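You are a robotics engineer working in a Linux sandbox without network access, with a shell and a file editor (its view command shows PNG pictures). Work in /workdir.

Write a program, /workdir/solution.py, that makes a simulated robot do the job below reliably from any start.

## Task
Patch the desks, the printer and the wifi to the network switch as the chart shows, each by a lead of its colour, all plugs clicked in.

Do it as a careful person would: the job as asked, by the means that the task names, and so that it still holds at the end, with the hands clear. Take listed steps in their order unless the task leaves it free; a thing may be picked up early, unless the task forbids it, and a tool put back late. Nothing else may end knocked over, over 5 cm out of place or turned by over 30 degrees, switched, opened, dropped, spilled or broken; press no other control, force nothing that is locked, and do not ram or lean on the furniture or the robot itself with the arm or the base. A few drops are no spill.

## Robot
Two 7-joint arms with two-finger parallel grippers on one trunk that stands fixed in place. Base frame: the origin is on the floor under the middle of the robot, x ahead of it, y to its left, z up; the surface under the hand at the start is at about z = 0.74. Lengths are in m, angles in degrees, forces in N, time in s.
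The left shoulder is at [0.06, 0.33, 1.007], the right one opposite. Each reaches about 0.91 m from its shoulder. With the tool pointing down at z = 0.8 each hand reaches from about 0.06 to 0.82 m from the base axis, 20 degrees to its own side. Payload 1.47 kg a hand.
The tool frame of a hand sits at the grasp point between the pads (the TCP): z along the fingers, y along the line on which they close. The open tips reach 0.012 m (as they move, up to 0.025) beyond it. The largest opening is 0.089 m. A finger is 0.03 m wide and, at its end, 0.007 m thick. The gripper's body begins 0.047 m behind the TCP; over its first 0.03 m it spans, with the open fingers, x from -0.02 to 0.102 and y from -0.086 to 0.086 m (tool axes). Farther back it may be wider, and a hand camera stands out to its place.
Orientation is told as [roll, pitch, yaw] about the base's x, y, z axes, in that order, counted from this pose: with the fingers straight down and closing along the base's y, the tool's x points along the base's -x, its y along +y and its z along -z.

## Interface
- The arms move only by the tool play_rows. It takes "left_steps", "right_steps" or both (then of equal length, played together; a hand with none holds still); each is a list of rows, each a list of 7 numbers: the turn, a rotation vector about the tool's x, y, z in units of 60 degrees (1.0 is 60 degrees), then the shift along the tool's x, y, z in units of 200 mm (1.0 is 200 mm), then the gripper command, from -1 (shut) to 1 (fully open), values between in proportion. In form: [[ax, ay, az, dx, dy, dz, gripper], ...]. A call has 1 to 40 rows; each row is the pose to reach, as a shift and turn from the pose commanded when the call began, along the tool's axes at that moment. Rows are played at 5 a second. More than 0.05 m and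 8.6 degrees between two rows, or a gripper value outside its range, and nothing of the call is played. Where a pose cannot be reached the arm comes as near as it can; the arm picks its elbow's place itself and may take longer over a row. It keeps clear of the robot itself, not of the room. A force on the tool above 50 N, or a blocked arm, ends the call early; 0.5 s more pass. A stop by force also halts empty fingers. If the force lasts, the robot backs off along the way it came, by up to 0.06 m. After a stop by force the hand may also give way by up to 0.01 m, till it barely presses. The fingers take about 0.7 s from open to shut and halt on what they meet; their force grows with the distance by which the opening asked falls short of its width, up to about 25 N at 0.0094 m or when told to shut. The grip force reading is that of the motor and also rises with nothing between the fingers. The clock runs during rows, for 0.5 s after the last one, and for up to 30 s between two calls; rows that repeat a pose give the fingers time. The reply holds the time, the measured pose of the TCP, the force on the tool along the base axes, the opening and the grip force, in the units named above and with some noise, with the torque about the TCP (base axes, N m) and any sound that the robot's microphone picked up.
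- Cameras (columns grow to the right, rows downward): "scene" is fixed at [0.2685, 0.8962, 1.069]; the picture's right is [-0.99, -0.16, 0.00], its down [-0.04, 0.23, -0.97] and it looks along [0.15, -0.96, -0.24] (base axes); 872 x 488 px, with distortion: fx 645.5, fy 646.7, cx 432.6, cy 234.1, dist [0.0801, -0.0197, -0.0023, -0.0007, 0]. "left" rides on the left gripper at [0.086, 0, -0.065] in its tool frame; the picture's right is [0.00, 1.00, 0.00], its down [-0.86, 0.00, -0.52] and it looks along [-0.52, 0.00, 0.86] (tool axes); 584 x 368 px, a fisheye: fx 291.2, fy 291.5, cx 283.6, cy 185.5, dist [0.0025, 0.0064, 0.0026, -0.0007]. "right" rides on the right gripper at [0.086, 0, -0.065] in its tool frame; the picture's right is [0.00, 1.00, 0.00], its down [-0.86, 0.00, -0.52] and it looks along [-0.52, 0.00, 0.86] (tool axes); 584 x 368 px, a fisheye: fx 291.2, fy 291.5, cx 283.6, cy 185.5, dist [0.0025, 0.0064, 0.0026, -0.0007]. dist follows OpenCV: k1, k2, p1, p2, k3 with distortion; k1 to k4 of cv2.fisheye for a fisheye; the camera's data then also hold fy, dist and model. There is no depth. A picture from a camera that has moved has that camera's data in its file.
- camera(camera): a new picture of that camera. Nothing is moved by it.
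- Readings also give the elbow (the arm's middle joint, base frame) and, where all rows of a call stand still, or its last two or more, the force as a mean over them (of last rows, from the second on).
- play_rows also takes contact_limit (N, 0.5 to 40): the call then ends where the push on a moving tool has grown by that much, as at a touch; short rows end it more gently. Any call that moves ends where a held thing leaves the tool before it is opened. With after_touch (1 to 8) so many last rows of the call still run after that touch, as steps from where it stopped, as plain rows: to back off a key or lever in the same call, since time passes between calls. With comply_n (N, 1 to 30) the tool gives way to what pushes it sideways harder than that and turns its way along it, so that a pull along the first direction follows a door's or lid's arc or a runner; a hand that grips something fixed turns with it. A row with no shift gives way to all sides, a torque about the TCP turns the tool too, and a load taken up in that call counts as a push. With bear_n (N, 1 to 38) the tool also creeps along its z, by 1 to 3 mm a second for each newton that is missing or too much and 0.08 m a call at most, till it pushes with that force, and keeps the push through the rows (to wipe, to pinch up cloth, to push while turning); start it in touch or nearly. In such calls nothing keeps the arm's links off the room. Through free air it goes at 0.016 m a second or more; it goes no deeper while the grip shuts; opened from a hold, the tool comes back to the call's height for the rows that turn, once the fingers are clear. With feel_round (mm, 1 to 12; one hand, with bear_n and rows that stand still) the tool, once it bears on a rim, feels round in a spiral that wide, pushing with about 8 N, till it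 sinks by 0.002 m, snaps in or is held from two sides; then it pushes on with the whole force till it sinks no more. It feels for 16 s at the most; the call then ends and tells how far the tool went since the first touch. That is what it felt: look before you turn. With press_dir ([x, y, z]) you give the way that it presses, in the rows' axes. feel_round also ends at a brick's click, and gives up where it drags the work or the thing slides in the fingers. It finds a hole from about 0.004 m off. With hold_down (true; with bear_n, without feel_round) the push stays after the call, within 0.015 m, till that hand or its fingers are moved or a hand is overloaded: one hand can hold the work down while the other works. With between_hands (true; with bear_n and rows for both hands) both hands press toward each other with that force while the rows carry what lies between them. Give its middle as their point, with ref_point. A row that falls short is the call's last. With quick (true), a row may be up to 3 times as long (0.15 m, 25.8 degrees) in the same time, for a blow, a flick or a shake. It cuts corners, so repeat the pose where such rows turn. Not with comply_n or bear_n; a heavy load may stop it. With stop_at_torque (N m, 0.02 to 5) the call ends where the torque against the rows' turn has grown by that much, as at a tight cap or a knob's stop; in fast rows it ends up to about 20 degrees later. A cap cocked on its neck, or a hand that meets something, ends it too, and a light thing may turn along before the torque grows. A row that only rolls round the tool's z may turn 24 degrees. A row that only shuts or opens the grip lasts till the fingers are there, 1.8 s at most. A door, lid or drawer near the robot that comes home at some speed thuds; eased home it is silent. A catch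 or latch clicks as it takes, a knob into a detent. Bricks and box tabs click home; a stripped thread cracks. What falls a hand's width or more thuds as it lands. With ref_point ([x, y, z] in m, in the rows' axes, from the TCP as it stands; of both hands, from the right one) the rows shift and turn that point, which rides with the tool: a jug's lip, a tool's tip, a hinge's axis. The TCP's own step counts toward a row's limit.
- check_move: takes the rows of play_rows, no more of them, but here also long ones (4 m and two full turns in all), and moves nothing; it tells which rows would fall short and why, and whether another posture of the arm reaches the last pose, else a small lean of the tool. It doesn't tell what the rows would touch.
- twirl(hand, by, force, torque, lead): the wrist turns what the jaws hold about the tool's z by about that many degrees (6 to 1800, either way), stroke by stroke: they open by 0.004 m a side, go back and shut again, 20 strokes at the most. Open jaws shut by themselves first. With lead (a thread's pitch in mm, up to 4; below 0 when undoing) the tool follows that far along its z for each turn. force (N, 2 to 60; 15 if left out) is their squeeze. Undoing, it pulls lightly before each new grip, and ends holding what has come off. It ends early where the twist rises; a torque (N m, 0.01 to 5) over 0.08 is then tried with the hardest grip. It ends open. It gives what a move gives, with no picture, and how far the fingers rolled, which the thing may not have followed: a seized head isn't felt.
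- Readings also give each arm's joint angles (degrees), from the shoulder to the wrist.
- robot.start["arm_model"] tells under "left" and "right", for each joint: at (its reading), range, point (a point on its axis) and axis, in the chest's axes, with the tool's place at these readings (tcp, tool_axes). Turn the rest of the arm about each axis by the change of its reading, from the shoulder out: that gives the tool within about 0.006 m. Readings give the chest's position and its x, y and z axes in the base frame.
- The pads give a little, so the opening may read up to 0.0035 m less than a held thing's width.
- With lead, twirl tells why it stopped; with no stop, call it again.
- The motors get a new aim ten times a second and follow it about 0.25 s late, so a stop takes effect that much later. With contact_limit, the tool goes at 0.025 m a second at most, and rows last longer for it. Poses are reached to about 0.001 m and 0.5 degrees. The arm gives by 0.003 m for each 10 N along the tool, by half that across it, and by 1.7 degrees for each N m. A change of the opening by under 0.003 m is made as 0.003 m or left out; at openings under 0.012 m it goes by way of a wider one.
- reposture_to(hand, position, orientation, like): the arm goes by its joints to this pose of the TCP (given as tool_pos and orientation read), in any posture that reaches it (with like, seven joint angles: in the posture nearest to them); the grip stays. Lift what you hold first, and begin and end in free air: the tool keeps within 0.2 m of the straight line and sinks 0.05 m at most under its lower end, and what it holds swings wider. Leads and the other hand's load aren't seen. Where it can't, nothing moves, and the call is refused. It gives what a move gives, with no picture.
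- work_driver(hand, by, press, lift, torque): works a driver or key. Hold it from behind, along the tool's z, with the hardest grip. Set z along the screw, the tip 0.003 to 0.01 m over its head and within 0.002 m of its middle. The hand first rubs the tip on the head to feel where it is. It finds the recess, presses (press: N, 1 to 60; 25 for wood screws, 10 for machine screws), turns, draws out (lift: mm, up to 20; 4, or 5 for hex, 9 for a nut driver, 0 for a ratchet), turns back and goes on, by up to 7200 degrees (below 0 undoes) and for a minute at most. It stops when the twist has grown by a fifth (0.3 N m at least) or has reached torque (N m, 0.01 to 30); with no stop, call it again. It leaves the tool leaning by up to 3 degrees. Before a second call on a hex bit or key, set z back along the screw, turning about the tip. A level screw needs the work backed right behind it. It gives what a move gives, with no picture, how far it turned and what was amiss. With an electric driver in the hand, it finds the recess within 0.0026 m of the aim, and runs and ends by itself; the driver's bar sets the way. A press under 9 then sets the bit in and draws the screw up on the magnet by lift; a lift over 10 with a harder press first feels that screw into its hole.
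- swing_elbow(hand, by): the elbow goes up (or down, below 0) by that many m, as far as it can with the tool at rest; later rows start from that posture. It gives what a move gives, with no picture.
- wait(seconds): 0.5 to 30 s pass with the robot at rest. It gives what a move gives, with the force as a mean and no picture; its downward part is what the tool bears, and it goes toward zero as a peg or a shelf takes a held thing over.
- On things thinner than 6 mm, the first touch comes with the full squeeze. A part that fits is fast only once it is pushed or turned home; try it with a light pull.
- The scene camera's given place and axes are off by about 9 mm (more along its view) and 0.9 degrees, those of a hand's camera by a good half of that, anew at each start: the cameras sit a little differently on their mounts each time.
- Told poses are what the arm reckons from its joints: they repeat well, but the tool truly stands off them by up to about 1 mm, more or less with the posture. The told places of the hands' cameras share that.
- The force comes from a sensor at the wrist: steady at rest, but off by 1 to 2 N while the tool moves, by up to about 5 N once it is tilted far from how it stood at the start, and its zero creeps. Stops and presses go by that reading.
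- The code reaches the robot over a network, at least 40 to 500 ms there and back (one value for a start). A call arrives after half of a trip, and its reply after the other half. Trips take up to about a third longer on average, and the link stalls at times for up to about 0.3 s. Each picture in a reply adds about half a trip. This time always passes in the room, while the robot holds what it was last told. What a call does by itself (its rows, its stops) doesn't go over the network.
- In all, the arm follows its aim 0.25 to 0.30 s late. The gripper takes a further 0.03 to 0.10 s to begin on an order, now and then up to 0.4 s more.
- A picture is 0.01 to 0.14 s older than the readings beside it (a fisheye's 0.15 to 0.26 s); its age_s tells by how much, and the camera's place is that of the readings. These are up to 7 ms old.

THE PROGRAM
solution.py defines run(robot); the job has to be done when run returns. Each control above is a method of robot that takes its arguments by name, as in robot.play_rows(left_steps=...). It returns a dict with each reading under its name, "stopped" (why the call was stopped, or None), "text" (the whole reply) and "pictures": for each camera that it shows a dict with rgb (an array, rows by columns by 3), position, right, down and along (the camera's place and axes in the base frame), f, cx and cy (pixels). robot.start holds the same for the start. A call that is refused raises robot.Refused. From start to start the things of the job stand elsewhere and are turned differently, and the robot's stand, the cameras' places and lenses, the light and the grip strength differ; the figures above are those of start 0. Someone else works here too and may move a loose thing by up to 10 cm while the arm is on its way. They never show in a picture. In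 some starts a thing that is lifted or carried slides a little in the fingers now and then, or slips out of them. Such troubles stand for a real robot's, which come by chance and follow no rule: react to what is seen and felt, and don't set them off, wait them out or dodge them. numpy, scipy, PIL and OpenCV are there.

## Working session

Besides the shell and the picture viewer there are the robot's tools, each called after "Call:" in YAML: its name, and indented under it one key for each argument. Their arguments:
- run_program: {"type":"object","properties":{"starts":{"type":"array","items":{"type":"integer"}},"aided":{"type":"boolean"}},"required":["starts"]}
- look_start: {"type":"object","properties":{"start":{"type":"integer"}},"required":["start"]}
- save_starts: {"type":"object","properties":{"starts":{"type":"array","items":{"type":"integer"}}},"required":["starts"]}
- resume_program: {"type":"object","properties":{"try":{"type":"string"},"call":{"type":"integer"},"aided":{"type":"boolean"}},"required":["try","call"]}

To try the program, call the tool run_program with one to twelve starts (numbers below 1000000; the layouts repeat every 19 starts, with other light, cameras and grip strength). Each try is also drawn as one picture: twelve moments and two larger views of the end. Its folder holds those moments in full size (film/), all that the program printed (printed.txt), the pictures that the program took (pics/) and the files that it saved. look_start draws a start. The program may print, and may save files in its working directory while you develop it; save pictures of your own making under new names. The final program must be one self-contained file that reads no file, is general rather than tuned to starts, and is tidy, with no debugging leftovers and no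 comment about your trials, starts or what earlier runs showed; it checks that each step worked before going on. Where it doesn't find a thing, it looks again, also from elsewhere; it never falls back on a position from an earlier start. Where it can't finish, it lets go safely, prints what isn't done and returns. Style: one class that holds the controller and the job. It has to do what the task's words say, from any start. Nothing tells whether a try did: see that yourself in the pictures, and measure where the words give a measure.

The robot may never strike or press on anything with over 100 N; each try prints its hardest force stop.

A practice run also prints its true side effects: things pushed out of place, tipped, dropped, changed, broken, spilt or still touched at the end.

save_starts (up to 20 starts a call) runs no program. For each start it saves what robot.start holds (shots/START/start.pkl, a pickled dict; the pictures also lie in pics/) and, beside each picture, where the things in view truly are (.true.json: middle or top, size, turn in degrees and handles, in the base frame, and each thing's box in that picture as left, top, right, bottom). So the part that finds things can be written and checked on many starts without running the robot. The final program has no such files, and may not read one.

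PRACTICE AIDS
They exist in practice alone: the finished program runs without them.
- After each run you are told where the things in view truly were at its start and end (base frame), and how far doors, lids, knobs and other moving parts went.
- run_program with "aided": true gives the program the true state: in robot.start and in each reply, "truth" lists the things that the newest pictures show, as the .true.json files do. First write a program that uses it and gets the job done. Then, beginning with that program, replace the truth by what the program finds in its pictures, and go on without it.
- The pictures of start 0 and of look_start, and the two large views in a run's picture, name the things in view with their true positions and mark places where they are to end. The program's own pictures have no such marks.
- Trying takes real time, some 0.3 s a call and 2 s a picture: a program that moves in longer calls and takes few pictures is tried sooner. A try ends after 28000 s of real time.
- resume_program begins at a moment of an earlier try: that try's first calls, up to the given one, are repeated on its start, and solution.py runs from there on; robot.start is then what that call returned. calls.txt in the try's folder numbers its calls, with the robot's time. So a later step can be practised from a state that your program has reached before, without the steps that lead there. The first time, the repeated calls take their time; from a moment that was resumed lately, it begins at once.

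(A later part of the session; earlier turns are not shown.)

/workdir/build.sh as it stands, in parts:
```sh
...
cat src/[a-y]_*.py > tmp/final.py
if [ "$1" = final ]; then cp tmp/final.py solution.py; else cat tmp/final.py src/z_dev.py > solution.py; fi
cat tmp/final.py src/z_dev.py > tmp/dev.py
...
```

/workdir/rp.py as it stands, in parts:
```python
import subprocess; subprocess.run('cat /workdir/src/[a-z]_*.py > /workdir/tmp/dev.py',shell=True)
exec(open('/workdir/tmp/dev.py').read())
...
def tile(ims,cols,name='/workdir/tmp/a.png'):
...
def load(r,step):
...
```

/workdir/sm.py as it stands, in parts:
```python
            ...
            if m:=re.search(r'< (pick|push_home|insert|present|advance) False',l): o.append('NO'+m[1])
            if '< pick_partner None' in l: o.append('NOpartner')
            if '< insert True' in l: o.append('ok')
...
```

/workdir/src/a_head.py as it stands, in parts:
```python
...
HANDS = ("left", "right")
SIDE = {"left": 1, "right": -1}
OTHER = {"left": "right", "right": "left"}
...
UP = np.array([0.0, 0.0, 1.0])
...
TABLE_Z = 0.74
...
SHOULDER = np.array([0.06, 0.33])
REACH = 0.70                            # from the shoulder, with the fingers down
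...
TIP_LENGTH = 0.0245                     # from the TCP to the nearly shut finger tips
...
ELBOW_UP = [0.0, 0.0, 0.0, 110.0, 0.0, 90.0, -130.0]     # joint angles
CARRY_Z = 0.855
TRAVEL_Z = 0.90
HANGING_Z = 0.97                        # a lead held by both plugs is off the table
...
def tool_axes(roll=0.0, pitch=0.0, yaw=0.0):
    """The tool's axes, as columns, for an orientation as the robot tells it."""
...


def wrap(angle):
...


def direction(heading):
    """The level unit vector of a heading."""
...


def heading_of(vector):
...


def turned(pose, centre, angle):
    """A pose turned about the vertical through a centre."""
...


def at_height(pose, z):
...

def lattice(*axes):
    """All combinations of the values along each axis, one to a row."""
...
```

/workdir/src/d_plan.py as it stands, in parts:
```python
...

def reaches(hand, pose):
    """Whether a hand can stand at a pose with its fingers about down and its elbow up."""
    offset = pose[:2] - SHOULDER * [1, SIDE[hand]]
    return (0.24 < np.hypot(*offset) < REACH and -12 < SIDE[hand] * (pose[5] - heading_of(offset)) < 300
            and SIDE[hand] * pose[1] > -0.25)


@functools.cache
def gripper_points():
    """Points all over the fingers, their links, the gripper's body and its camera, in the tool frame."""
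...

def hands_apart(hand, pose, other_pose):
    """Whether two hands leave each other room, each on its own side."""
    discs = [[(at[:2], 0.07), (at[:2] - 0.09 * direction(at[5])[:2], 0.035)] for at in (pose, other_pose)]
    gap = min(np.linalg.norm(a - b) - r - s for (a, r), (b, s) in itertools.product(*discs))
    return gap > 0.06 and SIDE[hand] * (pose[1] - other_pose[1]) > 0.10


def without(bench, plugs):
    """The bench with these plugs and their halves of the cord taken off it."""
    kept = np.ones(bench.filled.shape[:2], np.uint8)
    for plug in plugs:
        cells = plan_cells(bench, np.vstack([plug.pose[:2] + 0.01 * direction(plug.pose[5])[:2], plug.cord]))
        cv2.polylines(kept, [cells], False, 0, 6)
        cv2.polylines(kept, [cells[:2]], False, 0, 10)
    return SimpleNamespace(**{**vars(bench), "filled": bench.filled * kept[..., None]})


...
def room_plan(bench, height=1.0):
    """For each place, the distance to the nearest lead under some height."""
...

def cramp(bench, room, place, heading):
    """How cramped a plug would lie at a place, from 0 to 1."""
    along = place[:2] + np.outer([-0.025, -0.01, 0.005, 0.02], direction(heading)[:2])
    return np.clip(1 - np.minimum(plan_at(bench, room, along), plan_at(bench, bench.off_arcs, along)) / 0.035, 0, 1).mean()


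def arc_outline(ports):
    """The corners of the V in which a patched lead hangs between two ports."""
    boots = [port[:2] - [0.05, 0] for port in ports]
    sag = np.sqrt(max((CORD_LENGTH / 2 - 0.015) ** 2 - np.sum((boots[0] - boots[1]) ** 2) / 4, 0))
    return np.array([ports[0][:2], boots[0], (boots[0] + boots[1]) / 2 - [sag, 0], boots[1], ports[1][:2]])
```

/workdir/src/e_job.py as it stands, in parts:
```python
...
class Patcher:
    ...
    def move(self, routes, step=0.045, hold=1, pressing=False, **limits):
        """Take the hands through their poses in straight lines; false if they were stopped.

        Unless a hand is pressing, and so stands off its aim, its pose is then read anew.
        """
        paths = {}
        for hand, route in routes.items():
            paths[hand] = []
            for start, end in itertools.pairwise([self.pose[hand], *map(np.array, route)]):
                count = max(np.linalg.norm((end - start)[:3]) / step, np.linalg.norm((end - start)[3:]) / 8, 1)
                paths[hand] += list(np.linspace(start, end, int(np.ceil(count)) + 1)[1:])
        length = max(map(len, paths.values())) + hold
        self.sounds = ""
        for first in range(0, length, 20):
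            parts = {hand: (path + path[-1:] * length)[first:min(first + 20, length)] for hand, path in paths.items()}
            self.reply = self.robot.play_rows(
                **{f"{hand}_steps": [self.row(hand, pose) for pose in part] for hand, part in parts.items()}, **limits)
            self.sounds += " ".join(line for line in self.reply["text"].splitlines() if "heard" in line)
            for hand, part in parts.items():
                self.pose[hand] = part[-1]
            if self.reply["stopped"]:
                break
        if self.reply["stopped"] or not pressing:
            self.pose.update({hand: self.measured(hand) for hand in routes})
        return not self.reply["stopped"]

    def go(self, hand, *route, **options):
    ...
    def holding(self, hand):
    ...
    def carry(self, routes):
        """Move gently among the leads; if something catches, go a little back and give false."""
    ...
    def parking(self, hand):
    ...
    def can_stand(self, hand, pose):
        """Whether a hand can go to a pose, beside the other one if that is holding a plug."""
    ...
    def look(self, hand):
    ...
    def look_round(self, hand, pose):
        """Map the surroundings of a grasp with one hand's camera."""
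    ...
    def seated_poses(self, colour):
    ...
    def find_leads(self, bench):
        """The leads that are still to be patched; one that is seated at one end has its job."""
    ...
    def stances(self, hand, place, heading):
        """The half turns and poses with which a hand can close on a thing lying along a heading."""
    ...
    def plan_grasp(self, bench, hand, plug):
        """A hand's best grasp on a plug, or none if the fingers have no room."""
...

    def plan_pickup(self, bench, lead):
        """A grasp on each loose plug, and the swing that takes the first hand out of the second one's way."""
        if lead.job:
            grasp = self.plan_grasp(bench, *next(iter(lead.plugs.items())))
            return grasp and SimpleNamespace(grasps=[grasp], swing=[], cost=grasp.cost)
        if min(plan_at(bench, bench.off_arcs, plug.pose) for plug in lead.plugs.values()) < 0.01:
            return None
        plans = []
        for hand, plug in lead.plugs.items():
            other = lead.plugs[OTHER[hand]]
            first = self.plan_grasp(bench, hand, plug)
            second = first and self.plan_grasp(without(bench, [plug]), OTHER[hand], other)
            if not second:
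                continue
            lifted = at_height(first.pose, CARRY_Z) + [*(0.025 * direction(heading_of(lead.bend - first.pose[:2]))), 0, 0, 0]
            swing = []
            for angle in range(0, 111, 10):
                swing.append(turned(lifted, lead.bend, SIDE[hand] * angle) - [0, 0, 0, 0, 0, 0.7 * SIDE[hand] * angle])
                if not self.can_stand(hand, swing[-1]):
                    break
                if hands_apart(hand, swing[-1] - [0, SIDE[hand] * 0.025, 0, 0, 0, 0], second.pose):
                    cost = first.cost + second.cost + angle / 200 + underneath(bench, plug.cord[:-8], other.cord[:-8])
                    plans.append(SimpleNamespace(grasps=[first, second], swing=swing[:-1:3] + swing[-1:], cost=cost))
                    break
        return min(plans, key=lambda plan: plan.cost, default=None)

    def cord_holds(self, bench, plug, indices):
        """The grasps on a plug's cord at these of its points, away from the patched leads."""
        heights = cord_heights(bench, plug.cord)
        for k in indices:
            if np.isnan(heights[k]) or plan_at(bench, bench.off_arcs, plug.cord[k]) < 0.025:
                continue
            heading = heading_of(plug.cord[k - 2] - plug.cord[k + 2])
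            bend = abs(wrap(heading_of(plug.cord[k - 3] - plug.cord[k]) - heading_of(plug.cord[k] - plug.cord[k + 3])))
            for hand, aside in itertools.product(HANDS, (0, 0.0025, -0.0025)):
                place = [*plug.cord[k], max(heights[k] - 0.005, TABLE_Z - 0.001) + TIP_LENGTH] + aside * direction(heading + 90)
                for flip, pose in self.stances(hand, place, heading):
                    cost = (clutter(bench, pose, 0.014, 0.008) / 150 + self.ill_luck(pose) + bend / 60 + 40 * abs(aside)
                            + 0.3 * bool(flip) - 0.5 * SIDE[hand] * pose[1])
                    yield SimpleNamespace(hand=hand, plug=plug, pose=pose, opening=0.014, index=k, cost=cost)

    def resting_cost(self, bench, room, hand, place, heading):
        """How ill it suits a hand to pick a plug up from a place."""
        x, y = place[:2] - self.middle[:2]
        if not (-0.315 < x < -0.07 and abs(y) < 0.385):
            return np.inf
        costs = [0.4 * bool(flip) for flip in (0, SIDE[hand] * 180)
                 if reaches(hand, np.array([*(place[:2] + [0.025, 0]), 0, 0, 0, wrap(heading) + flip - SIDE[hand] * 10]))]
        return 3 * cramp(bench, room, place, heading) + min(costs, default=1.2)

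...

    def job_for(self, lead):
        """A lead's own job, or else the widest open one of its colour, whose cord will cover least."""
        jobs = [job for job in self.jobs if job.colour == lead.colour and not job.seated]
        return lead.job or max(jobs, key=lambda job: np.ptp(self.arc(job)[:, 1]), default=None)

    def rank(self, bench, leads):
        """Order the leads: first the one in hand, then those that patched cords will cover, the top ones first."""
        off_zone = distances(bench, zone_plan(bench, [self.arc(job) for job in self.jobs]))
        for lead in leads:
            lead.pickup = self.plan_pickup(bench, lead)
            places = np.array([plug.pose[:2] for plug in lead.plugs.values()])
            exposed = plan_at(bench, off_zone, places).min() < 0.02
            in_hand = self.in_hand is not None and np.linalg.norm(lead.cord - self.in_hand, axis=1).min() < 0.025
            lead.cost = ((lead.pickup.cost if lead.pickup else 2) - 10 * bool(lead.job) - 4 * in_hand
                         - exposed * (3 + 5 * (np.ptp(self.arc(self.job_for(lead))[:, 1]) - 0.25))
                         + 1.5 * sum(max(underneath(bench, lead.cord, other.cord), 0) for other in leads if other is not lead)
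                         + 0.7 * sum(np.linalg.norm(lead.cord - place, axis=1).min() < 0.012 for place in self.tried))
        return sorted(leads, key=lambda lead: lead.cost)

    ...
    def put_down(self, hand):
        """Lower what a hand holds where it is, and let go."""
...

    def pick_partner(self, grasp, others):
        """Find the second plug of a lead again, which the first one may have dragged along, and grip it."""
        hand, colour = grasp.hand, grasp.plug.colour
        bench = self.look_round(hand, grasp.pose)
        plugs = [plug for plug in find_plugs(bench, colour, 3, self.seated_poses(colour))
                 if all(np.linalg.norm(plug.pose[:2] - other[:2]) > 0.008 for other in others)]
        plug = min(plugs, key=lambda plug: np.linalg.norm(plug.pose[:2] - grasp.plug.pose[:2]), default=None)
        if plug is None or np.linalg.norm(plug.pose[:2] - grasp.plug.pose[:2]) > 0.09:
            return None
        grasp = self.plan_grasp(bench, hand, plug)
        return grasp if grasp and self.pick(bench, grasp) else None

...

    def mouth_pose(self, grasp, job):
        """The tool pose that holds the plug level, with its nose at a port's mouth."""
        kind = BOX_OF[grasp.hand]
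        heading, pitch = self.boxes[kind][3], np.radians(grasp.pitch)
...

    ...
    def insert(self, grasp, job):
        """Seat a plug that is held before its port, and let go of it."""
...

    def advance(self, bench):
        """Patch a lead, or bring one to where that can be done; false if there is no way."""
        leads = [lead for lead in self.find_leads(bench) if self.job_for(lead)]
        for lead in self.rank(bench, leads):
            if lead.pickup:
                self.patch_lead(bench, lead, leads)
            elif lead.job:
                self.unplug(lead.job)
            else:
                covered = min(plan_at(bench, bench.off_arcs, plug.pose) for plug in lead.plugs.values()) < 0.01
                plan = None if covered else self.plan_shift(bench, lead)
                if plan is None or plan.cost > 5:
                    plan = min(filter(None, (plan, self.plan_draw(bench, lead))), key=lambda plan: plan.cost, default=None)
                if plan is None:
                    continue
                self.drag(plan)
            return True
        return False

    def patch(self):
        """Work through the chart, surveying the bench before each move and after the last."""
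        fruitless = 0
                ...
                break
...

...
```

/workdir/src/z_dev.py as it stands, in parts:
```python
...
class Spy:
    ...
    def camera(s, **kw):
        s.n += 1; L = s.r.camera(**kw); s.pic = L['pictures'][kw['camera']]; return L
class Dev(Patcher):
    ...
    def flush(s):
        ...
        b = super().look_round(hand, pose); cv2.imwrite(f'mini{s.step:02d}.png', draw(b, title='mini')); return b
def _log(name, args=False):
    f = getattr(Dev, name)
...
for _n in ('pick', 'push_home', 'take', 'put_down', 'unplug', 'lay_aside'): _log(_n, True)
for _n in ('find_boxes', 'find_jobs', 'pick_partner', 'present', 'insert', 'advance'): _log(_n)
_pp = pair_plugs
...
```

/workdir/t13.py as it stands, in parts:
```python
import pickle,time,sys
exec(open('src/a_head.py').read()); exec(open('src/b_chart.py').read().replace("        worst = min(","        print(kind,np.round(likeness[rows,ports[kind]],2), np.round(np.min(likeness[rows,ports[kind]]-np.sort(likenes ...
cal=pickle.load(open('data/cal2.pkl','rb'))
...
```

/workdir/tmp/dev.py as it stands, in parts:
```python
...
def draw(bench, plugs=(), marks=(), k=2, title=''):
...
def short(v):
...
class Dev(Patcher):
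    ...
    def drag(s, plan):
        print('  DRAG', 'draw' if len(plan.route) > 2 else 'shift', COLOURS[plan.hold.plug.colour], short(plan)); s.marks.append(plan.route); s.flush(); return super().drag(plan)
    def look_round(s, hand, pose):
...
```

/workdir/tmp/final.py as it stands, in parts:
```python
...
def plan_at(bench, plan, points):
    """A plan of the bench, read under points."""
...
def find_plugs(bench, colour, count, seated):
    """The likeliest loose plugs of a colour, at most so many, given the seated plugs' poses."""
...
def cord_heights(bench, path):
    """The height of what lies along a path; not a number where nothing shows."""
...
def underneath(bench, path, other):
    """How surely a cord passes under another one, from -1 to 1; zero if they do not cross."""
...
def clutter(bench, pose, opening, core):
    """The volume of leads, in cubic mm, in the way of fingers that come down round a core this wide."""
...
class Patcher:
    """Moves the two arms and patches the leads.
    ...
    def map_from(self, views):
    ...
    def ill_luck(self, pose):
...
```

Call:
run_program:
  starts: [0]

```text
start 0: the program ran to its end; ended at 178 s after 58 calls; force stops 0; side effects: none; picture: runs/014_start0/film.png
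truly, at the start (base frame, m): blue patch lead middle [0.292, 0.064, 0.743]; blue plug middle [0.411, 0.107, 0.746], turned -79.0 degrees; blue plug middle [0.419, 0.068, 0.746], turned -79.0 degrees; blue patch lead middle [0.31, -0.146, 0.743]; blue plug middle [0.432, -0.162, 0.746], turned -107.0 degrees; blue plug middle [0.434, -0.178, 0.746], turned -100.0 degrees; blue patch lead middle [0.338, 0.355, 0.743]; blue plug middle [0.463, 0.361, 0.746], turned -94.0 degrees; blue plug middle [0.463, 0.343, 0.746], turned -88.0 degrees; green patch lead middle [0.34, 0.0, 0.748]; green plug middle [0.457, -0.039, 0.747], turned 77.0 degrees; green plug middle [0.435, -0.078, 0.746], turned 45.0 degrees; green patch lead middle [0.399, 0.152, 0.743]; green plug middle [0.524, 0.135, 0.746], turned -104.0 degrees; green plug middle [0.514, 0.096, 0.746], turned -104.0 degrees; green patch lead middle [0.463, -0.289, 0.743]
truly, at the end (base frame, m): blue patch lead middle [0.292, 0.064, 0.743]; blue plug middle [0.411, 0.107, 0.746], turned -79.0 degrees; blue plug middle [0.419, 0.068, 0.746], turned -79.0 degrees; blue patch lead middle [0.31, -0.146, 0.743]; blue plug middle [0.432, -0.162, 0.746], turned -107.0 degrees; blue plug middle [0.434, -0.178, 0.746], turned -100.0 degrees; blue patch lead middle [0.338, 0.355, 0.743]; blue plug middle [0.463, 0.361, 0.746], turned -94.0 degrees; blue plug middle [0.463, 0.343, 0.746], turned -88.0 degrees; green patch lead middle [0.34, 0.0, 0.748]; green plug middle [0.457, -0.039, 0.747], turned 77.0 degrees; green plug middle [0.435, -0.078, 0.746], turned 45.0 degrees; green patch lead middle [0.399, 0.152, 0.743]; green plug middle [0.524, 0.135, 0.746], turned -104.0 degrees; green plug middle [0.514, 0.096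, 0.746], turned -104.0 degrees; green patch lead middle [0.463, -0.289, 0.743]
```

```bash
cd /workdir && cat runs/014_start0/out.txt; ls runs/014_start0/pics
```

```text
0.05 0.0 0 0 [(False, 0.12, [0.1, -0.4, 1.0]), (False, 0.103, [0.1, 0.2, 0.7]), (False, 0.106, [0.0, 0.1, 0.4])]
0.05 0.05 0 0 [(False, 0.106, [0.3, -0.2, 0.6]), (False, 0.105, [0.3, 0.0, 1.0]), (False, 0.095, [0.1, 0.1, 0.5])]
0.05 0.05 0 25 [(False, 0.104, [0.0, -0.4, 1.1]), (False, 0.106, [0.1, -0.7, 0.8]), (False, 0.098, [0.6, -0.3, 0.9])]
0.05 0.05 -20 0 [(False, 0.087, [0.3, -0.7, 1.3]), (False, 0.084, [0.7, 0.0, 0.6]), (False, 0.072, [0.7, 0.5, 0.9])]
0.05 0.05 -20 25 [(False, 0.087, [0.2, -0.4, 1.1]), (False, 0.088, [0.7, -0.1, 0.9]), (False, 0.077, [-0.1, -0.4, 1.3])]
0.05 0.09 0 15 [(False, 0.101, [-0.3, -0.7, 0.9]), (False, 0.105, [0.3, -0.1, 1.1]), (False, 0.096, [0.7, 0.2, 0.8])]
000_left.json
000_left.png
000_right.json
000_right.png
000_scene.json
000_scene.png
024_scene.json
024_scene.png
```

```bash
cd /workdir && cat > ins.py <<'EOF'
import re,glob,sys,numpy as np
# ins.py run-prefix... : force-depth of each push
for f in sorted(sum([glob.glob(f'runs/{a}*/out.txt') for a in sys.argv[1:]],[])):
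    T=open(f).read()
    for m in re.finditer(r'> push_home (\w+) \[(\S+) (\S+) (\S+) \S+ (\S+) (\S+)\].*?\n(.*?)< push_home (\w+)',T,re.S):
        x0,z0=float(m[2]),float(m[4]); o=[]; F0=None
        for l in m[7].split('\n'):
            if q:=re.search(r'p=\[(\S+), (\S+), (\S+)\].*F=\[(\S+), (\S+), (\S+)\]',l):
                d=(float(q[1])-x0)*1000
                if d<-2: F0=float(q[4]); o.append(f'|z{(float(q[3])-z0)*1000:.0f}') if (not o or o[-1][0]!='|') else o.__setitem__(-1,f'|z{(float(q[3])-z0)*1000:.0f}')
                else: o.append(f'{d:.1f}:{F0-float(q[4]):.0f}'+('*' if 'snap' in l else ''))
        print(f.split('/')[1].replace('start',''),m[1][0],f'p{float(m[5]):.0f}','F' if abs(float(m[6]))>90 else '',' '.join(o)[:120],m[8][0])
EOF
python3 ins.py 011 012
```

```text
011_0 r p-0  |z-0 6.1:5 8.8:7 9.2:10 10.0:14 11.7:16 14.5:15* T
011_0 l p-0  |z-0 7.5:4 8.0:8 8.4:12 10.9:13 13.1:13* T
011_0 l p0  |z-0 7.0:3 8.3:5 9.6:11 11.2:14 14.7:10* T
011_0 r p-0  |z0 5.3:5 8.0:6 8.6:11 9.1:16 10.5:18 13.6:17* T
011_11 l p-0  |z1 6.3:4 7.8:8 8.7:11 10.3:12 13.1:12* T
011_11 r p-0  |z-0 4.8:7 7.7:7 8.5:11 10.0:14 10.2:21 14.0:16* T
011_11 r p-0  |z0 2.9:10 3.3:16 3.8:20 4.5:24 4.8:28 5.3:33 13.5:21* T
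011_11 l p-0  |z-1 5.0:6 7.4:7 8.6:11 9.5:13 11.6:16 13.9:17* T
011_11 r p-0  |z0 5.5:6 7.7:7 8.9:12 10.0:15 10.2:19 14.5:16* T
011_11 l p-10  |z-1 3.1:9 3.2:17 3.3:22 3.4:26 3.3:31 3.4:36 3.5:41 |z2 4.1:7 4.2:14 4.3:19 4.5:25 4.9:28 5.1:34 5.3:40 |z-3 1.1:14 |z0 F
011_11 l p-12  |z-1 3.8:8 3.9:16 4.1:21 4.2:26 4.3:30 4.5:35 4.8:40 |z2 4.5:6 4.7:13 4.8:20 5.0:25 5.2:28 5.3:34 5.6:40 |z-3 1.0:14 |z0 F
011_11 l p-0  |z-0 2.8:12 3.0:17 4.2:20 4.6:25 5.1:30 5.3:33 10.5:29 10.9:34 12.5:36 16.1:34 16.7:37 |z3 7.8:0 11.5:0 12.4:3 13.4:7 14 F
011_14 r p-0  |z0 5.6:6 8.1:7 8.3:10 9.5:13 9.8:18 12.6:17 14.4:21* T
011_14 l p-0  |z-1 6.5:4 7.4:7 8.3:12 13.0:10* T
011_14 l p-0  |z0 4.9:7 7.0:7 8.2:12 9.2:16 9.6:22 13.9:17* T
011_14 r p-0  |z-0 5.1:3 7.5:6 7.6:13 8.4:15 9.2:20 10.0:24 10.8:27 12.4:28 14.5:29 16.9:30 20.7:29 |z-0 F
011_14 r p-0  |z-0 6.6:4 7.9:7 8.7:11 9.8:14 13.2:11* T
011_14 r p-0  |z1 7.3:4 8.6:8 10.2:11 11.8:12 14.0:12* T
011_3 l p-0  |z0 6.6:3 9.0:5 10.1:8 13.0:9 15.0:12* T
011_3 l p-0  |z1 6.7:4 8.5:6 9.1:11 11.0:13 13.8:14* T
011_3 l p-0  |z0 7.3:3 8.8:5 10.2:8 13.5:8* T
011_3 r p-0  |z1 5.3:2 |z3 5.3:5 7.5:8 8.0:14 8.6:19 11.2:20 11.4:26 15.2:23* T
011_3 l p-0  |z-0 6.0:6 8.8:6 9.9:10 11.3:13 13.7:13 15.5:15* T
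011_3 r p-0  |z-1 0.3:15 |z4 4.1:6 6.0:9 7.5:13 8.3:18 9.3:21 10.1:25 12.6:26 13.5:31* T
011_5 l p-0  |z-0 5.6:6 8.4:6 9.5:11 10.9:14 11.1:20 15.0:17* T
011_5 r p3  |z0 4.8:4 6.8:8 8.4:11 9.8:13 10.0:22 11.4:23 14.2:23 17.3:20* T
011_5 l p-0  |z0 3.0:11 3.3:14 4.1:21 4.5:26 4.5:32 4.9:36 5.2:42 |z3 4.6:6 6.4:8 7.6:15 8.1:19 8.5:22 9.8:27 10.2:33 12.8:31 13.1:36 T
011_5 l p-0  |z0 6.1:6 9.0:7 9.7:11 11.0:15 13.9:14* T
011_5 l p-0  |z0 7.3:4 8.8:8 9.9:10 12.9:10* T
011_5 r p-0  |z0 5.3:7 8.0:7 9.3:11 10.3:17 14.1:13* T
011_5 l p-0  |z0 2.6:12 2.7:17 2.8:24 2.9:30 3.1:34 3.6:40 |z2 4.9:8 5.0:13 5.3:20 5.7:26 6.2:32 10.0:26 10.7:32 11.2:35 12.6:40 9.0: T
011_8 l p-0  |z-0 7.2:3 8.8:6 10.3:8 13.7:9* T
011_8 r p-0  |z0 4.9:6 7.8:9 8.2:12 9.5:14 9.7:20 12.4:18 14.1:22* T
011_8 r p-0  |z0 2.8:9 3.0:14 3.1:19 3.5:25 3.8:28 13.8:16 16.4:13* T
011_8 l p-2  |z0 6.2:5 7.7:8 8.8:12 10.4:15 13.7:14* T
011_8 l p-0  |z-1 6.0:4 8.0:7 8.9:10 10.1:12 12.6:13 14.2:16* T
011_8 l p-0  |z1 7.1:4 7.5:10 7.9:14 8.7:18 9.2:23 9.3:28 13.2:24 14.2:27* T
012_11 l p-0  |z-0 6.1:4 7.2:7 8.5:12 9.1:15 12.4:14* T
012_11 r p0 F |z0 6.1:5 7.1:8 8.3:11 9.5:13 12.9:12* T
012_11 l p-0  |z0 6.5:4 8.2:7 8.9:10 11.1:13 14.0:12* T
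012_11 r p-0  |z0 7.9:0 11.1:0 14.5:0 17.3:0 19.5:3 |z0 F
012_11 r p-0  |z-1 5.0:6 6.2:10 7.6:14 7.8:18 11.5:15* T
012_3 r p-0  |z0 6.8:4 8.0:9 9.4:11 9.7:15 14.1:13* T
012_3 l p-0  |z0 6.8:3 8.2:6 10.0:9 13.2:8* T
012_8 l p-0  |z-0 5.4:6 7.5:6 8.0:12 9.4:14 9.6:19 12.8:18 14.8:21* T
012_8 r p0 F |z0 6.2:3 8.7:7 9.5:9 10.1:13 13.6:12* T
012_8 r p-0  |z-0 6.7:5 7.8:9 8.8:11 10.2:14 10.4:19 14.0:16* T
012_8 l p8  |z0 3.5:11 3.7:17 4.0:20 3.9:27 4.3:28 5.1:33 7.2:35 9.4:34 14.5:35 14.6:40 |z3 7.6:0 10.7:-0 13.4:0 15.3:3 15.4:8 15.4: F
012_8 l p10  |z-0 1.7:14 |z3 3.4:11 3.7:14 4.1:20 8.5:16 8.7:22 9.2:26 9.7:29 10.5:32 14.1:33 14.2:41 |z-3 6.5:3 6.7:8 7.0:13 7.2:21  F
```

```bash
cd /workdir && cp -r src old/src_012 && python3 - <<'EOF'
import re
def sub(f, a, b):
    s=open(f).read(); assert s.count(a)==1, (f, a, s.count(a)); open(f,'w').write(s.replace(a,b))
def between(f, a, b, new):
    s=open(f).read(); i=s.index(a); j=s.index(b,i); open(f,'w').write(s[:i]+new+s[j:])
A,D,E='src/a_head.py','src/d_plan.py','src/e_job.py'
sub(A,'CARRY_Z = 0.855\n','WRIST = 0.27                            # behind the TCP\nLEAN = 20                               # of the first hand, away from the second\nSWING_Z = 0.82\nCARRY_Z = 0.855\n')
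between(D,'def reaches','@functools.cache','''def reaches(hand, pose):
    """Whether a hand can stand at a pose with its elbow up, clear of both shoulders."""
    wrist = pose[:2] - WRIST * tool_axes(*pose[3:])[:2, 2]
    own, other = wrist - SHOULDER * [1, SIDE[hand]], pose[:2] - SHOULDER * [1, -SIDE[hand]]
    return (0.22 < np.hypot(*own) < REACH and np.hypot(*other) > 0.22 and SIDE[hand] * wrist[1] > -0.25
            and -12 < SIDE[hand] * (pose[5] - heading_of(own)) < 300)


''')
between(D,'def hands_apart','def without','''def hand_balls(hand, pose):
    """The middles and radii of balls that cover the fingers, the camera, the gripper and the forearm."""
    local = np.array([[0, 0, 0], [0.09, 0, -0.08], *[[0, 0, -back] for back in np.linspace(0.06, WRIST, 6)]])
    middles = pose[:3] + local @ tool_axes(*pose[3:]).T
    forearm = np.outer([0.05, 0.1, 0.15, 0.2], direction(heading_of(SHOULDER * [1, SIDE[hand]] - middles[-1, :2])))
    return np.vstack([middles, middles[-1] + forearm]), np.repeat([0.03, 0.035, 0.058], [1, 1, 10])


def hands_apart(hand, pose, other_pose, margin=0.01):
    """Whether a hand can come down to a pose beside the other one, each on its own side."""
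    others, other_radii = hand_balls(OTHER[hand], other_pose)
    middles, radii = hand_balls(hand, pose)
    lifts = np.linspace(0, max(TRAVEL_Z - pose[2], 0), 4)[:, None, None, None] * UP
    gaps = np.linalg.norm(middles[:, None] + lifts - others, axis=-1) - radii[:, None] - other_radii
    return gaps.min() > margin and SIDE[hand] * (pose[1] - other_pose[1]) > 0.02


''')
between(D,'def cramp','def arc_outline','''def cramp(bench, room, poses):
    """How cramped plugs would lie at these x, y and headings, from 0 to 1."""
    forward = np.stack([np.cos(np.radians(poses[..., 2])), np.sin(np.radians(poses[..., 2]))], -1)
    along = poses[..., None, :2] + np.array([-0.025, -0.01, 0.005, 0.02])[:, None] * forward[..., None, :]
    return np.clip(1 - np.minimum(plan_at(bench, room, along), plan_at(bench, bench.off_arcs, along)) / 0.035, 0, 1).mean(-1)


''')
between(E,'        paths = {}\n','        self.sounds = ""\n','''        stops = np.array([[self.pose[hand], *route, *route[-1:] * (max(map(len, routes.values())) - len(route))]
                          for hand, route in routes.items()]).swapaxes(0, 1)
        path = []
        for start, end in itertools.pairwise(stops):
            count = np.linalg.norm((end - start).reshape(-1, 2, 3), axis=-1) / [step, 8]
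            path += list(np.linspace(start, end, int(np.ceil(max(count.max(), 1))) + 1)[1:])
        path = np.array(path + path[-1:] * hold)
''')
sub(E,'''        for first in range(0, length, 20):
            parts = {hand: (path + path[-1:] * length)[first:min(first + 20, length)] for hand, path in paths.items()}
''','''        for first in range(0, len(path), 20):
            parts = dict(zip(routes, path[first:first + 20].swapaxes(0, 1)))
''')
between(E,'    def plan_pickup','    def cord_holds','''    def plan_swing(self, first, second, bend):
        """The route that takes the first plug up and aside, its hand leaning out of the second one's way."""
        hand, side = first.hand, SIDE[first.hand]
        route = [at_height(first.pose, SWING_Z) + [*(0.012 * direction(heading_of(bend - first.pose[:2]))), 0, 0, 0]]
        coming = 0.8 * at_height(second.pose, TRAVEL_Z) + 0.2 * self.parking(second.hand)
        for angle in range(0, 91, 5):
            route.append(turned(route[0], bend, side * angle) - [0, 0, 0, 0, 0, 0.5 * side * angle])
            end = leaning(route[-1], first, LEAN)
            if not (self.can_stand(hand, route[-1]) and self.can_stand(hand, end)):
                return None
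            if (np.linalg.norm(end[:2] - second.pose[:2]) > SPREAD
                    and all(hands_apart(second.hand, pose, end, 0.035) for pose in (second.pose, coming))):
                return [route[0], route[len(route) // 2], end]
        return None

    def plan_pickup(self, bench, lead):
        """A grasp on each loose plug, and the first plug's swing."""
        if lead.job:
            grasp = self.plan_grasp(bench, *next(iter(lead.plugs.items())))
            return grasp and SimpleNamespace(grasps=[grasp], swing=[], cost=grasp.cost)
        if min(plan_at(bench, bench.off_arcs, plug.pose) for plug in lead.plugs.values()) < 0.01:
            return None
        plans = []
        for hand, plug in lead.plugs.items():
            other = lead.plugs[OTHER[hand]]
            first = self.plan_grasp(bench, hand, plug)
            second = first and self.plan_grasp(without(bench, [plug]), OTHER[hand], other)
            swing = second and self.plan_swing(first, second, lead.bend)
            if swing:
                cost = (first.cost + second.cost + 2 * np.linalg.norm((swing[-1] - swing[0])[:2])
                        + underneath(bench, plug.cord[:-8], other.cord[:-8]))
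                plans.append(SimpleNamespace(grasps=[first, second], swing=swing, cost=cost))
        return min(plans, key=lambda plan: plan.cost, default=None)

''')
between(E,'    def resting_cost','    def job_for','''    def can_follow(self, hand, route):
        return all(self.can_stand(hand, pose) for pose in [*route, at_height(route[-1], TABLE_Z + TIP_LENGTH)])

    def plan_shift(self, bench, lead):
        """How to move one of a lead's plugs, by its cord, a little away from the other."""
        plans = []
        for taker, plug in lead.plugs.items():
            room = room_plan(without(bench, [plug]))
            for hold, angle in itertools.product(self.cord_holds(bench, plug, range(3, 14, 2)), range(6, 31, 4)):
                lifted = at_height(hold.pose, hold.pose[2] + 0.025)
                route = [lifted, turned(lifted, lead.bend, SIDE[taker] * angle)]
                end = turned(plug.pose, lead.bend, SIDE[taker] * angle)
                gap = np.linalg.norm(end[:2] - lead.plugs[OTHER[taker]].pose[:2])
                cost = hold.cost + 0.04 * hold.index + 3 * cramp(bench, room, end[[0, 1, 5]]) + 10 * abs(gap - 0.07)
                plans.append(SimpleNamespace(hold=hold, route=route, cost=cost))
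        return next((plan for plan in sorted(plans, key=lambda plan: plan.cost) if self.can_follow(plan.hold.hand, plan.route)), None)

    @functools.cached_property
    def stages(self):
        """Where two plugs can lie side by side, by x, y and heading, for both hands to take them; and how ill that suits."""
        stages, costs = [], []
        for x, y, heading in lattice(np.arange(-0.27, -0.07, 0.015), np.arange(-0.33, 0.33, 0.02), np.arange(-60, 61, 15)):
            middle = np.array([*(self.middle[:2] + [x, y]), TABLE_Z + TIP_LENGTH])
            bend = middle - 0.215 * direction(heading)
            if bend[0] < self.middle[0] - 0.365 or abs(bend[1] - self.middle[1]) > 0.38:
                continue
            flips = [min((abs(flip) for flip, _ in self.stances(hand, middle + [0.015, -SIDE[hand] * 0.015, 0], heading - SIDE[hand] * 10)),
                         default=np.inf) for hand in HANDS]
            if max(flips) < np.inf:
                stages.append([*middle[:2], heading])
                costs.append(sum(flips) / 450 + (heading / 60) ** 2 / 2 + 15 * max(self.middle[0] - 0.335 - bend[0], 0))
        return np.array(stages), np.array(costs)

    def plan_draw(self, bench, lead):
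        """How to draw a lead by its bend to a stage: round its plugs, straight on with them trailing, and round again."""
        rest = without(bench, lead.plugs.values())
        room, floor = room_plan(rest), room_plan(rest, 0.012)
        start = np.mean([plug.pose[:2] for plug in lead.plugs.values()], axis=0)
        stages, costs = self.stages
        across = np.radians(stages[:, 2] + 90)
        beside = 0.02 * np.column_stack([np.cos(across), np.sin(across), 0 * across])
        ways = stages[:, :2] - start
        lengths, trailing = np.linalg.norm(ways, axis=1), np.degrees(np.arctan2(-ways[:, 1], -ways[:, 0]))
        paths = start + np.linspace(0.1, 1, 12)[:, None] * ways[:, None]
        turns = wrap(trailing - heading_of(start - lead.bend))
        costs = (costs + 3 * (cramp(bench, room, stages + beside) + cramp(bench, room, stages - beside))
                 + lengths * (2 + 12 * np.mean(plan_at(bench, floor, paths) < 0.022, axis=1))
                 + (np.abs(turns) + np.abs(wrap(stages[:, 2] - trailing))) / 150 + 30 * np.maximum(0.05 - lengths, 0)
                 + 100 * np.maximum(0.045 - plan_at(bench, bench.off_arcs, stages), 0))
        holds = [hold for plug in lead.plugs.values() for hold in self.cord_holds(bench, plug, range(len(plug.cord) - 2, 14, -2))]
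        for hold in holds:
            hold.cost += 0.06 * (len(hold.plug.cord) - hold.index)
        holds.sort(key=lambda hold: -hold.cost)
        holds = {(hold.hand, hold.pose[5] // 60, id(hold.plug)): hold for hold in holds}.values()
        for hold, k in sorted(itertools.product(holds, np.argsort(costs)[:60]), key=lambda pair: pair[0].cost + costs[pair[1]]):
            lifted = at_height(hold.pose, TABLE_Z + 0.06)
            route = [turned(lifted, start, part * turns[k]) for part in (0, 0.33, 0.67, 1)]
            drawn = route[-1] + [*ways[k], 0, 0, 0, 0]
            route += [turned(drawn, stages[k], part * wrap(stages[k, 2] - trailing[k])) for part in (0, 0.33, 0.67, 1)]
            if self.can_follow(hold.hand, route):
                return SimpleNamespace(hold=hold, route=route, cost=hold.cost + costs[k])
        return None

''')
sub(A,'LEAN = 20 ','SPREAD = 0.155                          # between the two plugs as the second is taken\nLEAN = 20 ')
sub(D,'def without','''def leaning(pose, grasp, angle):
    """A pose with the hand of this grasp leaning toward its own side."""
    return np.array([*pose[:3], SIDE[grasp.hand] * (angle if grasp.flip else -angle), *pose[4:]])


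def without''')
between(E,'    def pick_partner','    def mouth_pose','''    def find_partner(self, grasp, others):
        """Map the second plug of a lead anew, as the first one may have dragged it along."""
        colour, place = grasp.plug.colour, grasp.plug.pose[:2]
        bench = self.look_round(grasp.hand, grasp.pose)
        plugs = [plug for plug in find_plugs(bench, colour, 3, self.seated_poses(colour))
                 if np.linalg.norm(plug.pose[:2] - place) < 0.09
                 and all(np.linalg.norm(plug.pose[:2] - other[:2]) > 0.008 for other in others)]
        return bench, min(plugs, key=lambda plug: np.linalg.norm(plug.pose[:2] - place), default=None)

    def pick_up(self, bench, plan, others):
        """Take each loose plug of a lead in its hand; give the grasps, or none after laying it back."""
        first, second = plan.grasps[0], plan.grasps[-1]
        if not self.pick(bench, first):
            return []
        if first is second:
            return [first]
        further = leaning(plan.swing[-1] + 0.4 * (plan.swing[-1] - plan.swing[-2]), first, 2 * LEAN)
        for route in (plan.swing, [further] if self.can_stand(first.hand, further) else []):
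            if not (route and self.carry({first.hand: route}) and self.holding(first.hand)):
                break
            near, plug = self.find_partner(second, others)
            grasp = plug and self.plan_grasp(near, second.hand, plug)
            if grasp and self.pick(near, grasp) and self.holding(first.hand):
                return [first, grasp]
            if self.holding(second.hand):
                self.put_down(second.hand)
            self.go(second.hand, at_height(self.pose[second.hand], TRAVEL_Z))
        self.go(second.hand, self.parking(second.hand))
        if self.holding(first.hand):
            spots = np.linspace(plan.swing[1], leaning(plan.swing[2], first, 0), 6)
            room = room_plan(without(bench, [first.plug]))
            self.carry({first.hand: [spots[cramp(bench, room, spots[:, [0, 1, 5]] - [0, 0, first.flip]).argmin()]]})
        self.put_down(first.hand)
        return []

''')
between(E,'    def advance','    def patch(self)','''    def advance(self, bench):
        """Patch a lead, or bring one to where that can be done; false if there is no way."""
        leads = [lead for lead in self.find_leads(bench) if self.job_for(lead)]
        options = []
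        for lead in self.rank(bench, leads):
            if options and lead.cost > min(options)[0]:
                break
            if lead.pickup:
                options.append((lead.cost, len(options), functools.partial(self.patch_lead, bench, lead, leads)))
            elif lead.job:
                options.append((lead.cost, len(options), functools.partial(self.unplug, lead.job)))
            elif plan := self.plan_move(bench, lead):
                options.append((lead.cost + max(plan.cost, 0), len(options), functools.partial(self.drag, plan)))
        if options:
            min(options)[2]()
        return bool(options)

''')
sub(E,'    def job_for','''    def plan_move(self, bench, lead):
        """A lead that cannot be picked up has its plugs parted if they touch; else it is drawn into the clear."""
        places = np.array([plug.pose[:2] for plug in lead.plugs.values()])
        touching = np.linalg.norm(places[0] - places[1]) < 0.028 and plan_at(bench, bench.off_arcs, places).min() > 0.01
        return (touching and self.plan_shift(bench, lead)) or self.plan_draw(bench, lead)

    def job_for''')
sub(E,'(lead.pickup.cost if lead.pickup else 2)','(lead.pickup.cost if lead.pickup else 1)')
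Z='src/z_dev.py'
sub(Z,"'pick_partner', ","'find_partner', ")
sub(Z,"def _log(name","""    def insert(s, grasp, job):
        s.inhand(grasp, 'pre'); return super().insert(grasp, job)
    def pick(s, bench, grasp):
        r = super().pick(bench, grasp)
        if r: s.inhand(grasp, 'grip')
        return r
    def inhand(s, grasp, tag):
        s.go(grasp.hand, s.pose[grasp.hand], hold=0); v = s.look(grasp.hand); s.shots[-1].update(tag=tag, grasp={k: x for k, x in vars(grasp).items() if k != 'plug'}, colour=grasp.plug.colour, truth=s.robot.truth); s.flush()
def _log(name""")
sub(Z,"s.pic = L['pictures'][kw['camera']]; return L","s.pic = L['pictures'][kw['camera']]; s.truth = L.get('truth'); return L")
sub('sm.py',"if '< pick_partner None' in l: o.append('NOpartner')","if m:=re.search(r'< find_partner \\(B, (None|.*?pose=\\[(\\S+) (\\S+) \\S+ \\S+ \\S+ (\\S+)\\])',l): o.append('NOpartner' if m[1]=='None' else f'fp({float(m[2]):.2f},{float(m[3]):.2f},h{float(m[4]):.0f})')")
EOF
./build.sh && cat t21.py
```

```text
1470 solution.py
exec(open('/workdir/rp.py').read())
# t21.py cols run:step ... : plan offline
ims=[]
for a in sys.argv[2:]:
    r,k=a.split(':'); p,V=load(r,int(k)); t=time.time(); print('###',a)
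    p.flush=lambda:None
    B=p.map_from(V[:10])
    import types
    Patcher.patch_lead=lambda *a:None; Patcher.drag=lambda *a:None; p.unplug=lambda j:print('UNPLUG')
    p.advance(B); print('time',time.time()-t)
    ims.append(draw(B,p.plugs,p.marks,title=a))
tile(ims,int(sys.argv[1]))
```

```bash
cd /workdir && cat > t21.py <<'EOF'
exec(open('/workdir/rp.py').read())
# t21.py cols run:step ... : plan offline
ims=[]
for a in sys.argv[2:]:
    r,k=a.split(':'); p,V=load(r,int(k)); t=time.time(); print('###',a)
    p.flush=lambda:None
    B=p.map_from(V[:10]); p.bench=B
    Patcher.patch_lead=lambda *a:None; Patcher.drag=lambda *a:None; p.unplug=lambda j:print('UNPLUG')
    p.advance(B); print('time',round(time.time()-t,1))
    ims.append(cv2.resize(draw(B,p.plugs,p.marks,title=a),None,fx=0.62,fy=0.62,interpolation=cv2.INTER_AREA))
tile(ims,int(sys.argv[1]))
EOF
python3 t21.py 3 012_0:0 012_3:1 012_8:1 012_11:3 012_11:5 012_14:0 2>&1 | cut -c1-75 | grep -v "^  lead.*pickup=None"
```

```text
### 012_0:0
  lead green cost=-3.83 pickup=-0.45 job=False l:[0.4320 -0.0766 0.7470 0.0
  lead blue cost=-0.85 pickup=1.04 job=False l:[0.4080 0.1069 0.7462 0.0 0.
  lead red cost=-0.13 pickup=1.19 job=False l:[0.5096 0.0442 0.7462 0.0 -0.
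  lead yellow cost=2.18 pickup=2.18 job=False l:[0.4069 0.2157 0.7484 0.0 -
  PATCH green {'panel': 4, 'switch': 6} {grasps=({hand=left flip=0 pose=[0.
  < advance True
time 7.9
### 012_3:1
Traceback (most recent call last):
  File "/workdir/t21.py", line 9, in <module>
    p.advance(B); print('time',round(time.time()-t,1))
    ~~~~~~~~~^^^
  File "<string>", line 1452, in g
  File "<string>", line 1332, in advance
  File "<string>", line 1095, in plan_move
  File "<string>", line 1077, in plan_draw
  File "<string>", line 1019, in cord_holds
IndexError: index 34 is out of bounds for axis 0 with size 34
```

View /workdir/tmp/a.png

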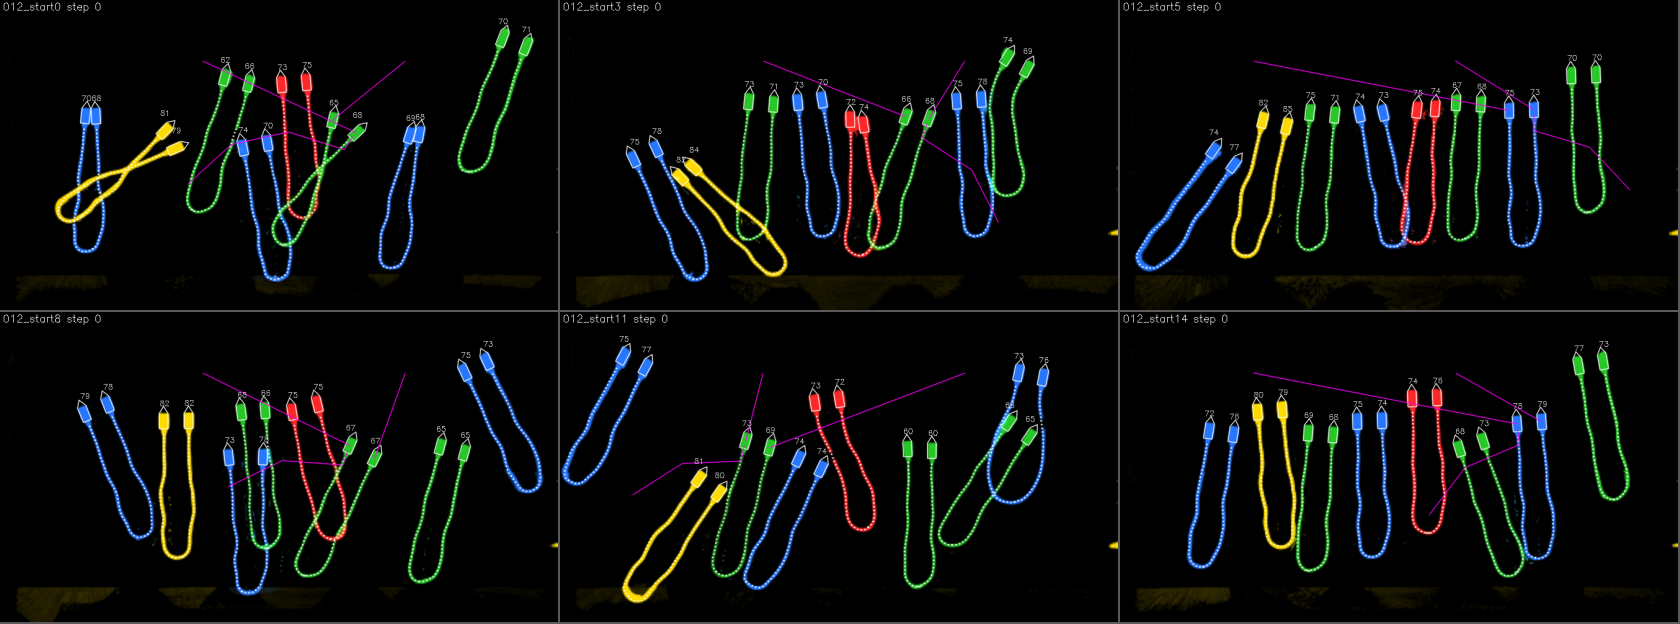

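```bash
cd /workdir && cat > ed.py <<'EOF'
def sub(f, a, b):
    s=open(f).read(); assert s.count(a)==1, (f, a, s.count(a)); open(f,'w').write(s.replace(a,b))
def between(f, a, b, new):
    s=open(f).read(); i=s.index(a); j=s.index(b,i); open(f,'w').write(s[:i]+new+s[j:])
A,B,C,D,E,Z=['/workdir/src/'+n+'.py' for n in ('a_head','b_chart','c_leads','d_plan','e_job','z_dev')]
EOF
python3 - <<'EOF'
exec(open('/workdir/ed.py').read())
between(E,'    def cord_holds','    def can_follow','''    def cord_holds(self, bench, cord, indices):
        """The grasps on a cord at these of its points, away from the patched leads."""
        heights = cord_heights(bench, cord)
        for k in indices:
            if np.isnan(heights[k]) or plan_at(bench, bench.off_arcs, cord[k]) < 0.025:
                continue
            heading = heading_of(cord[k - 2] - cord[k + 2])
            bend = abs(wrap(heading_of(cord[k - 3] - cord[k]) - heading_of(cord[k] - cord[k + 3])))
            for hand, aside in itertools.product(HANDS, (0, 0.0025, -0.0025)):
                place = [*cord[k], max(heights[k] - 0.005, TABLE_Z - 0.001) + TIP_LENGTH] + aside * direction(heading + 90)
                for flip, pose in self.stances(hand, place, heading):
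                    cost = (clutter(bench, pose, 0.014, 0.008) / 150 + self.ill_luck(pose) + bend / 60 + 40 * abs(aside)
                            + 0.3 * bool(flip) - 0.5 * SIDE[hand] * pose[1])
                    yield SimpleNamespace(hand=hand, pose=pose, opening=0.014, index=k, cost=cost)

''')
sub(E,'self.cord_holds(bench, plug, range(3, 14, 2))','self.cord_holds(bench, plug.cord, range(3, 14, 2))')
between(E,'        holds = [hold for plug in lead','        for hold, k in sorted','''        holds = list(self.cord_holds(bench, lead.cord, range(15, len(lead.cord) - 15, 2)))
        for hold in holds:
            hold.cost += 0.06 * abs(hold.index - len(lead.cord) / 2)
        holds.sort(key=lambda hold: -hold.cost)
        holds = {(hold.hand, hold.pose[5] // 60, 2 * hold.index // len(lead.cord)): hold for hold in holds}.values()
''')
sub(Z,"COLOURS[plan.hold.plug.colour], short(plan))","COLOURS[int(plan_at(s.bench, s.bench.plans, plan.hold.pose).argmax())], short(plan))")
EOF
python3 t21.py 3 012_0:0 012_3:1 012_8:1 012_11:3 012_11:5 012_14:0 2>&1 | cut -c1-55 | grep -v "^  lead.*pickup=None"
```

```text
### 012_0:0
  lead green cost=-3.83 pickup=-0.45 job=False l:[0.432
  lead blue cost=-0.85 pickup=1.04 job=False l:[0.4080 
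  lead red cost=-0.13 pickup=1.19 job=False l:[0.5096 0
  lead yellow cost=2.18 pickup=2.18 job=False l:[0.4069
  PATCH green {'panel': 4, 'switch': 6} {grasps=({hand=
  < advance True
time 7.5
### 012_3:1
  DRAG draw blue {hold={hand=right pose=[0.3928 -0.1935
  < advance True
time 7.6
### 012_8:1
  lead blue cost=-0.23 pickup=1.65 job=False l:[0.4129 
  lead green cost=0.27 pickup=0.27 job=False l:[0.4304 
  DRAG draw yellow {hold={hand=left pose=[0.2777 0.2442
  < advance True
time 7.8
### 012_11:3
  pairs green False 1 [0.74, 0.68, 0.65]
  lead blue cost=-2.74 pickup=0.64 job=False l:[0.4109 
  lead yellow cost=0.80 pickup=0.8 job=False l:[0.3786 
  PATCH blue {'panel': 2, 'switch': 4} {grasps=({hand=r
  < advance True
time 6.7
### 012_11:5
  DRAG shift green {hold={hand=left pose=[0.4019 0.2055
  < advance True
time 7.0
### 012_14:0
  lead blue cost=-3.07 pickup=0.31 job=False l:[0.4665 
  lead green cost=-3.05 pickup=0.33 job=False l:[0.4261
  lead green cost=-2.97 pickup=0.41 job=False l:[0.4515
  lead blue cost=-2.68 pickup=0.7 job=False l:[0.4702 0
  lead red cost=-1.80 pickup=1.03 job=False l:[0.5066 0
  PATCH blue {'panel': 0, 'switch': 2} {grasps=({hand=l
  < advance True
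time 7.3
```

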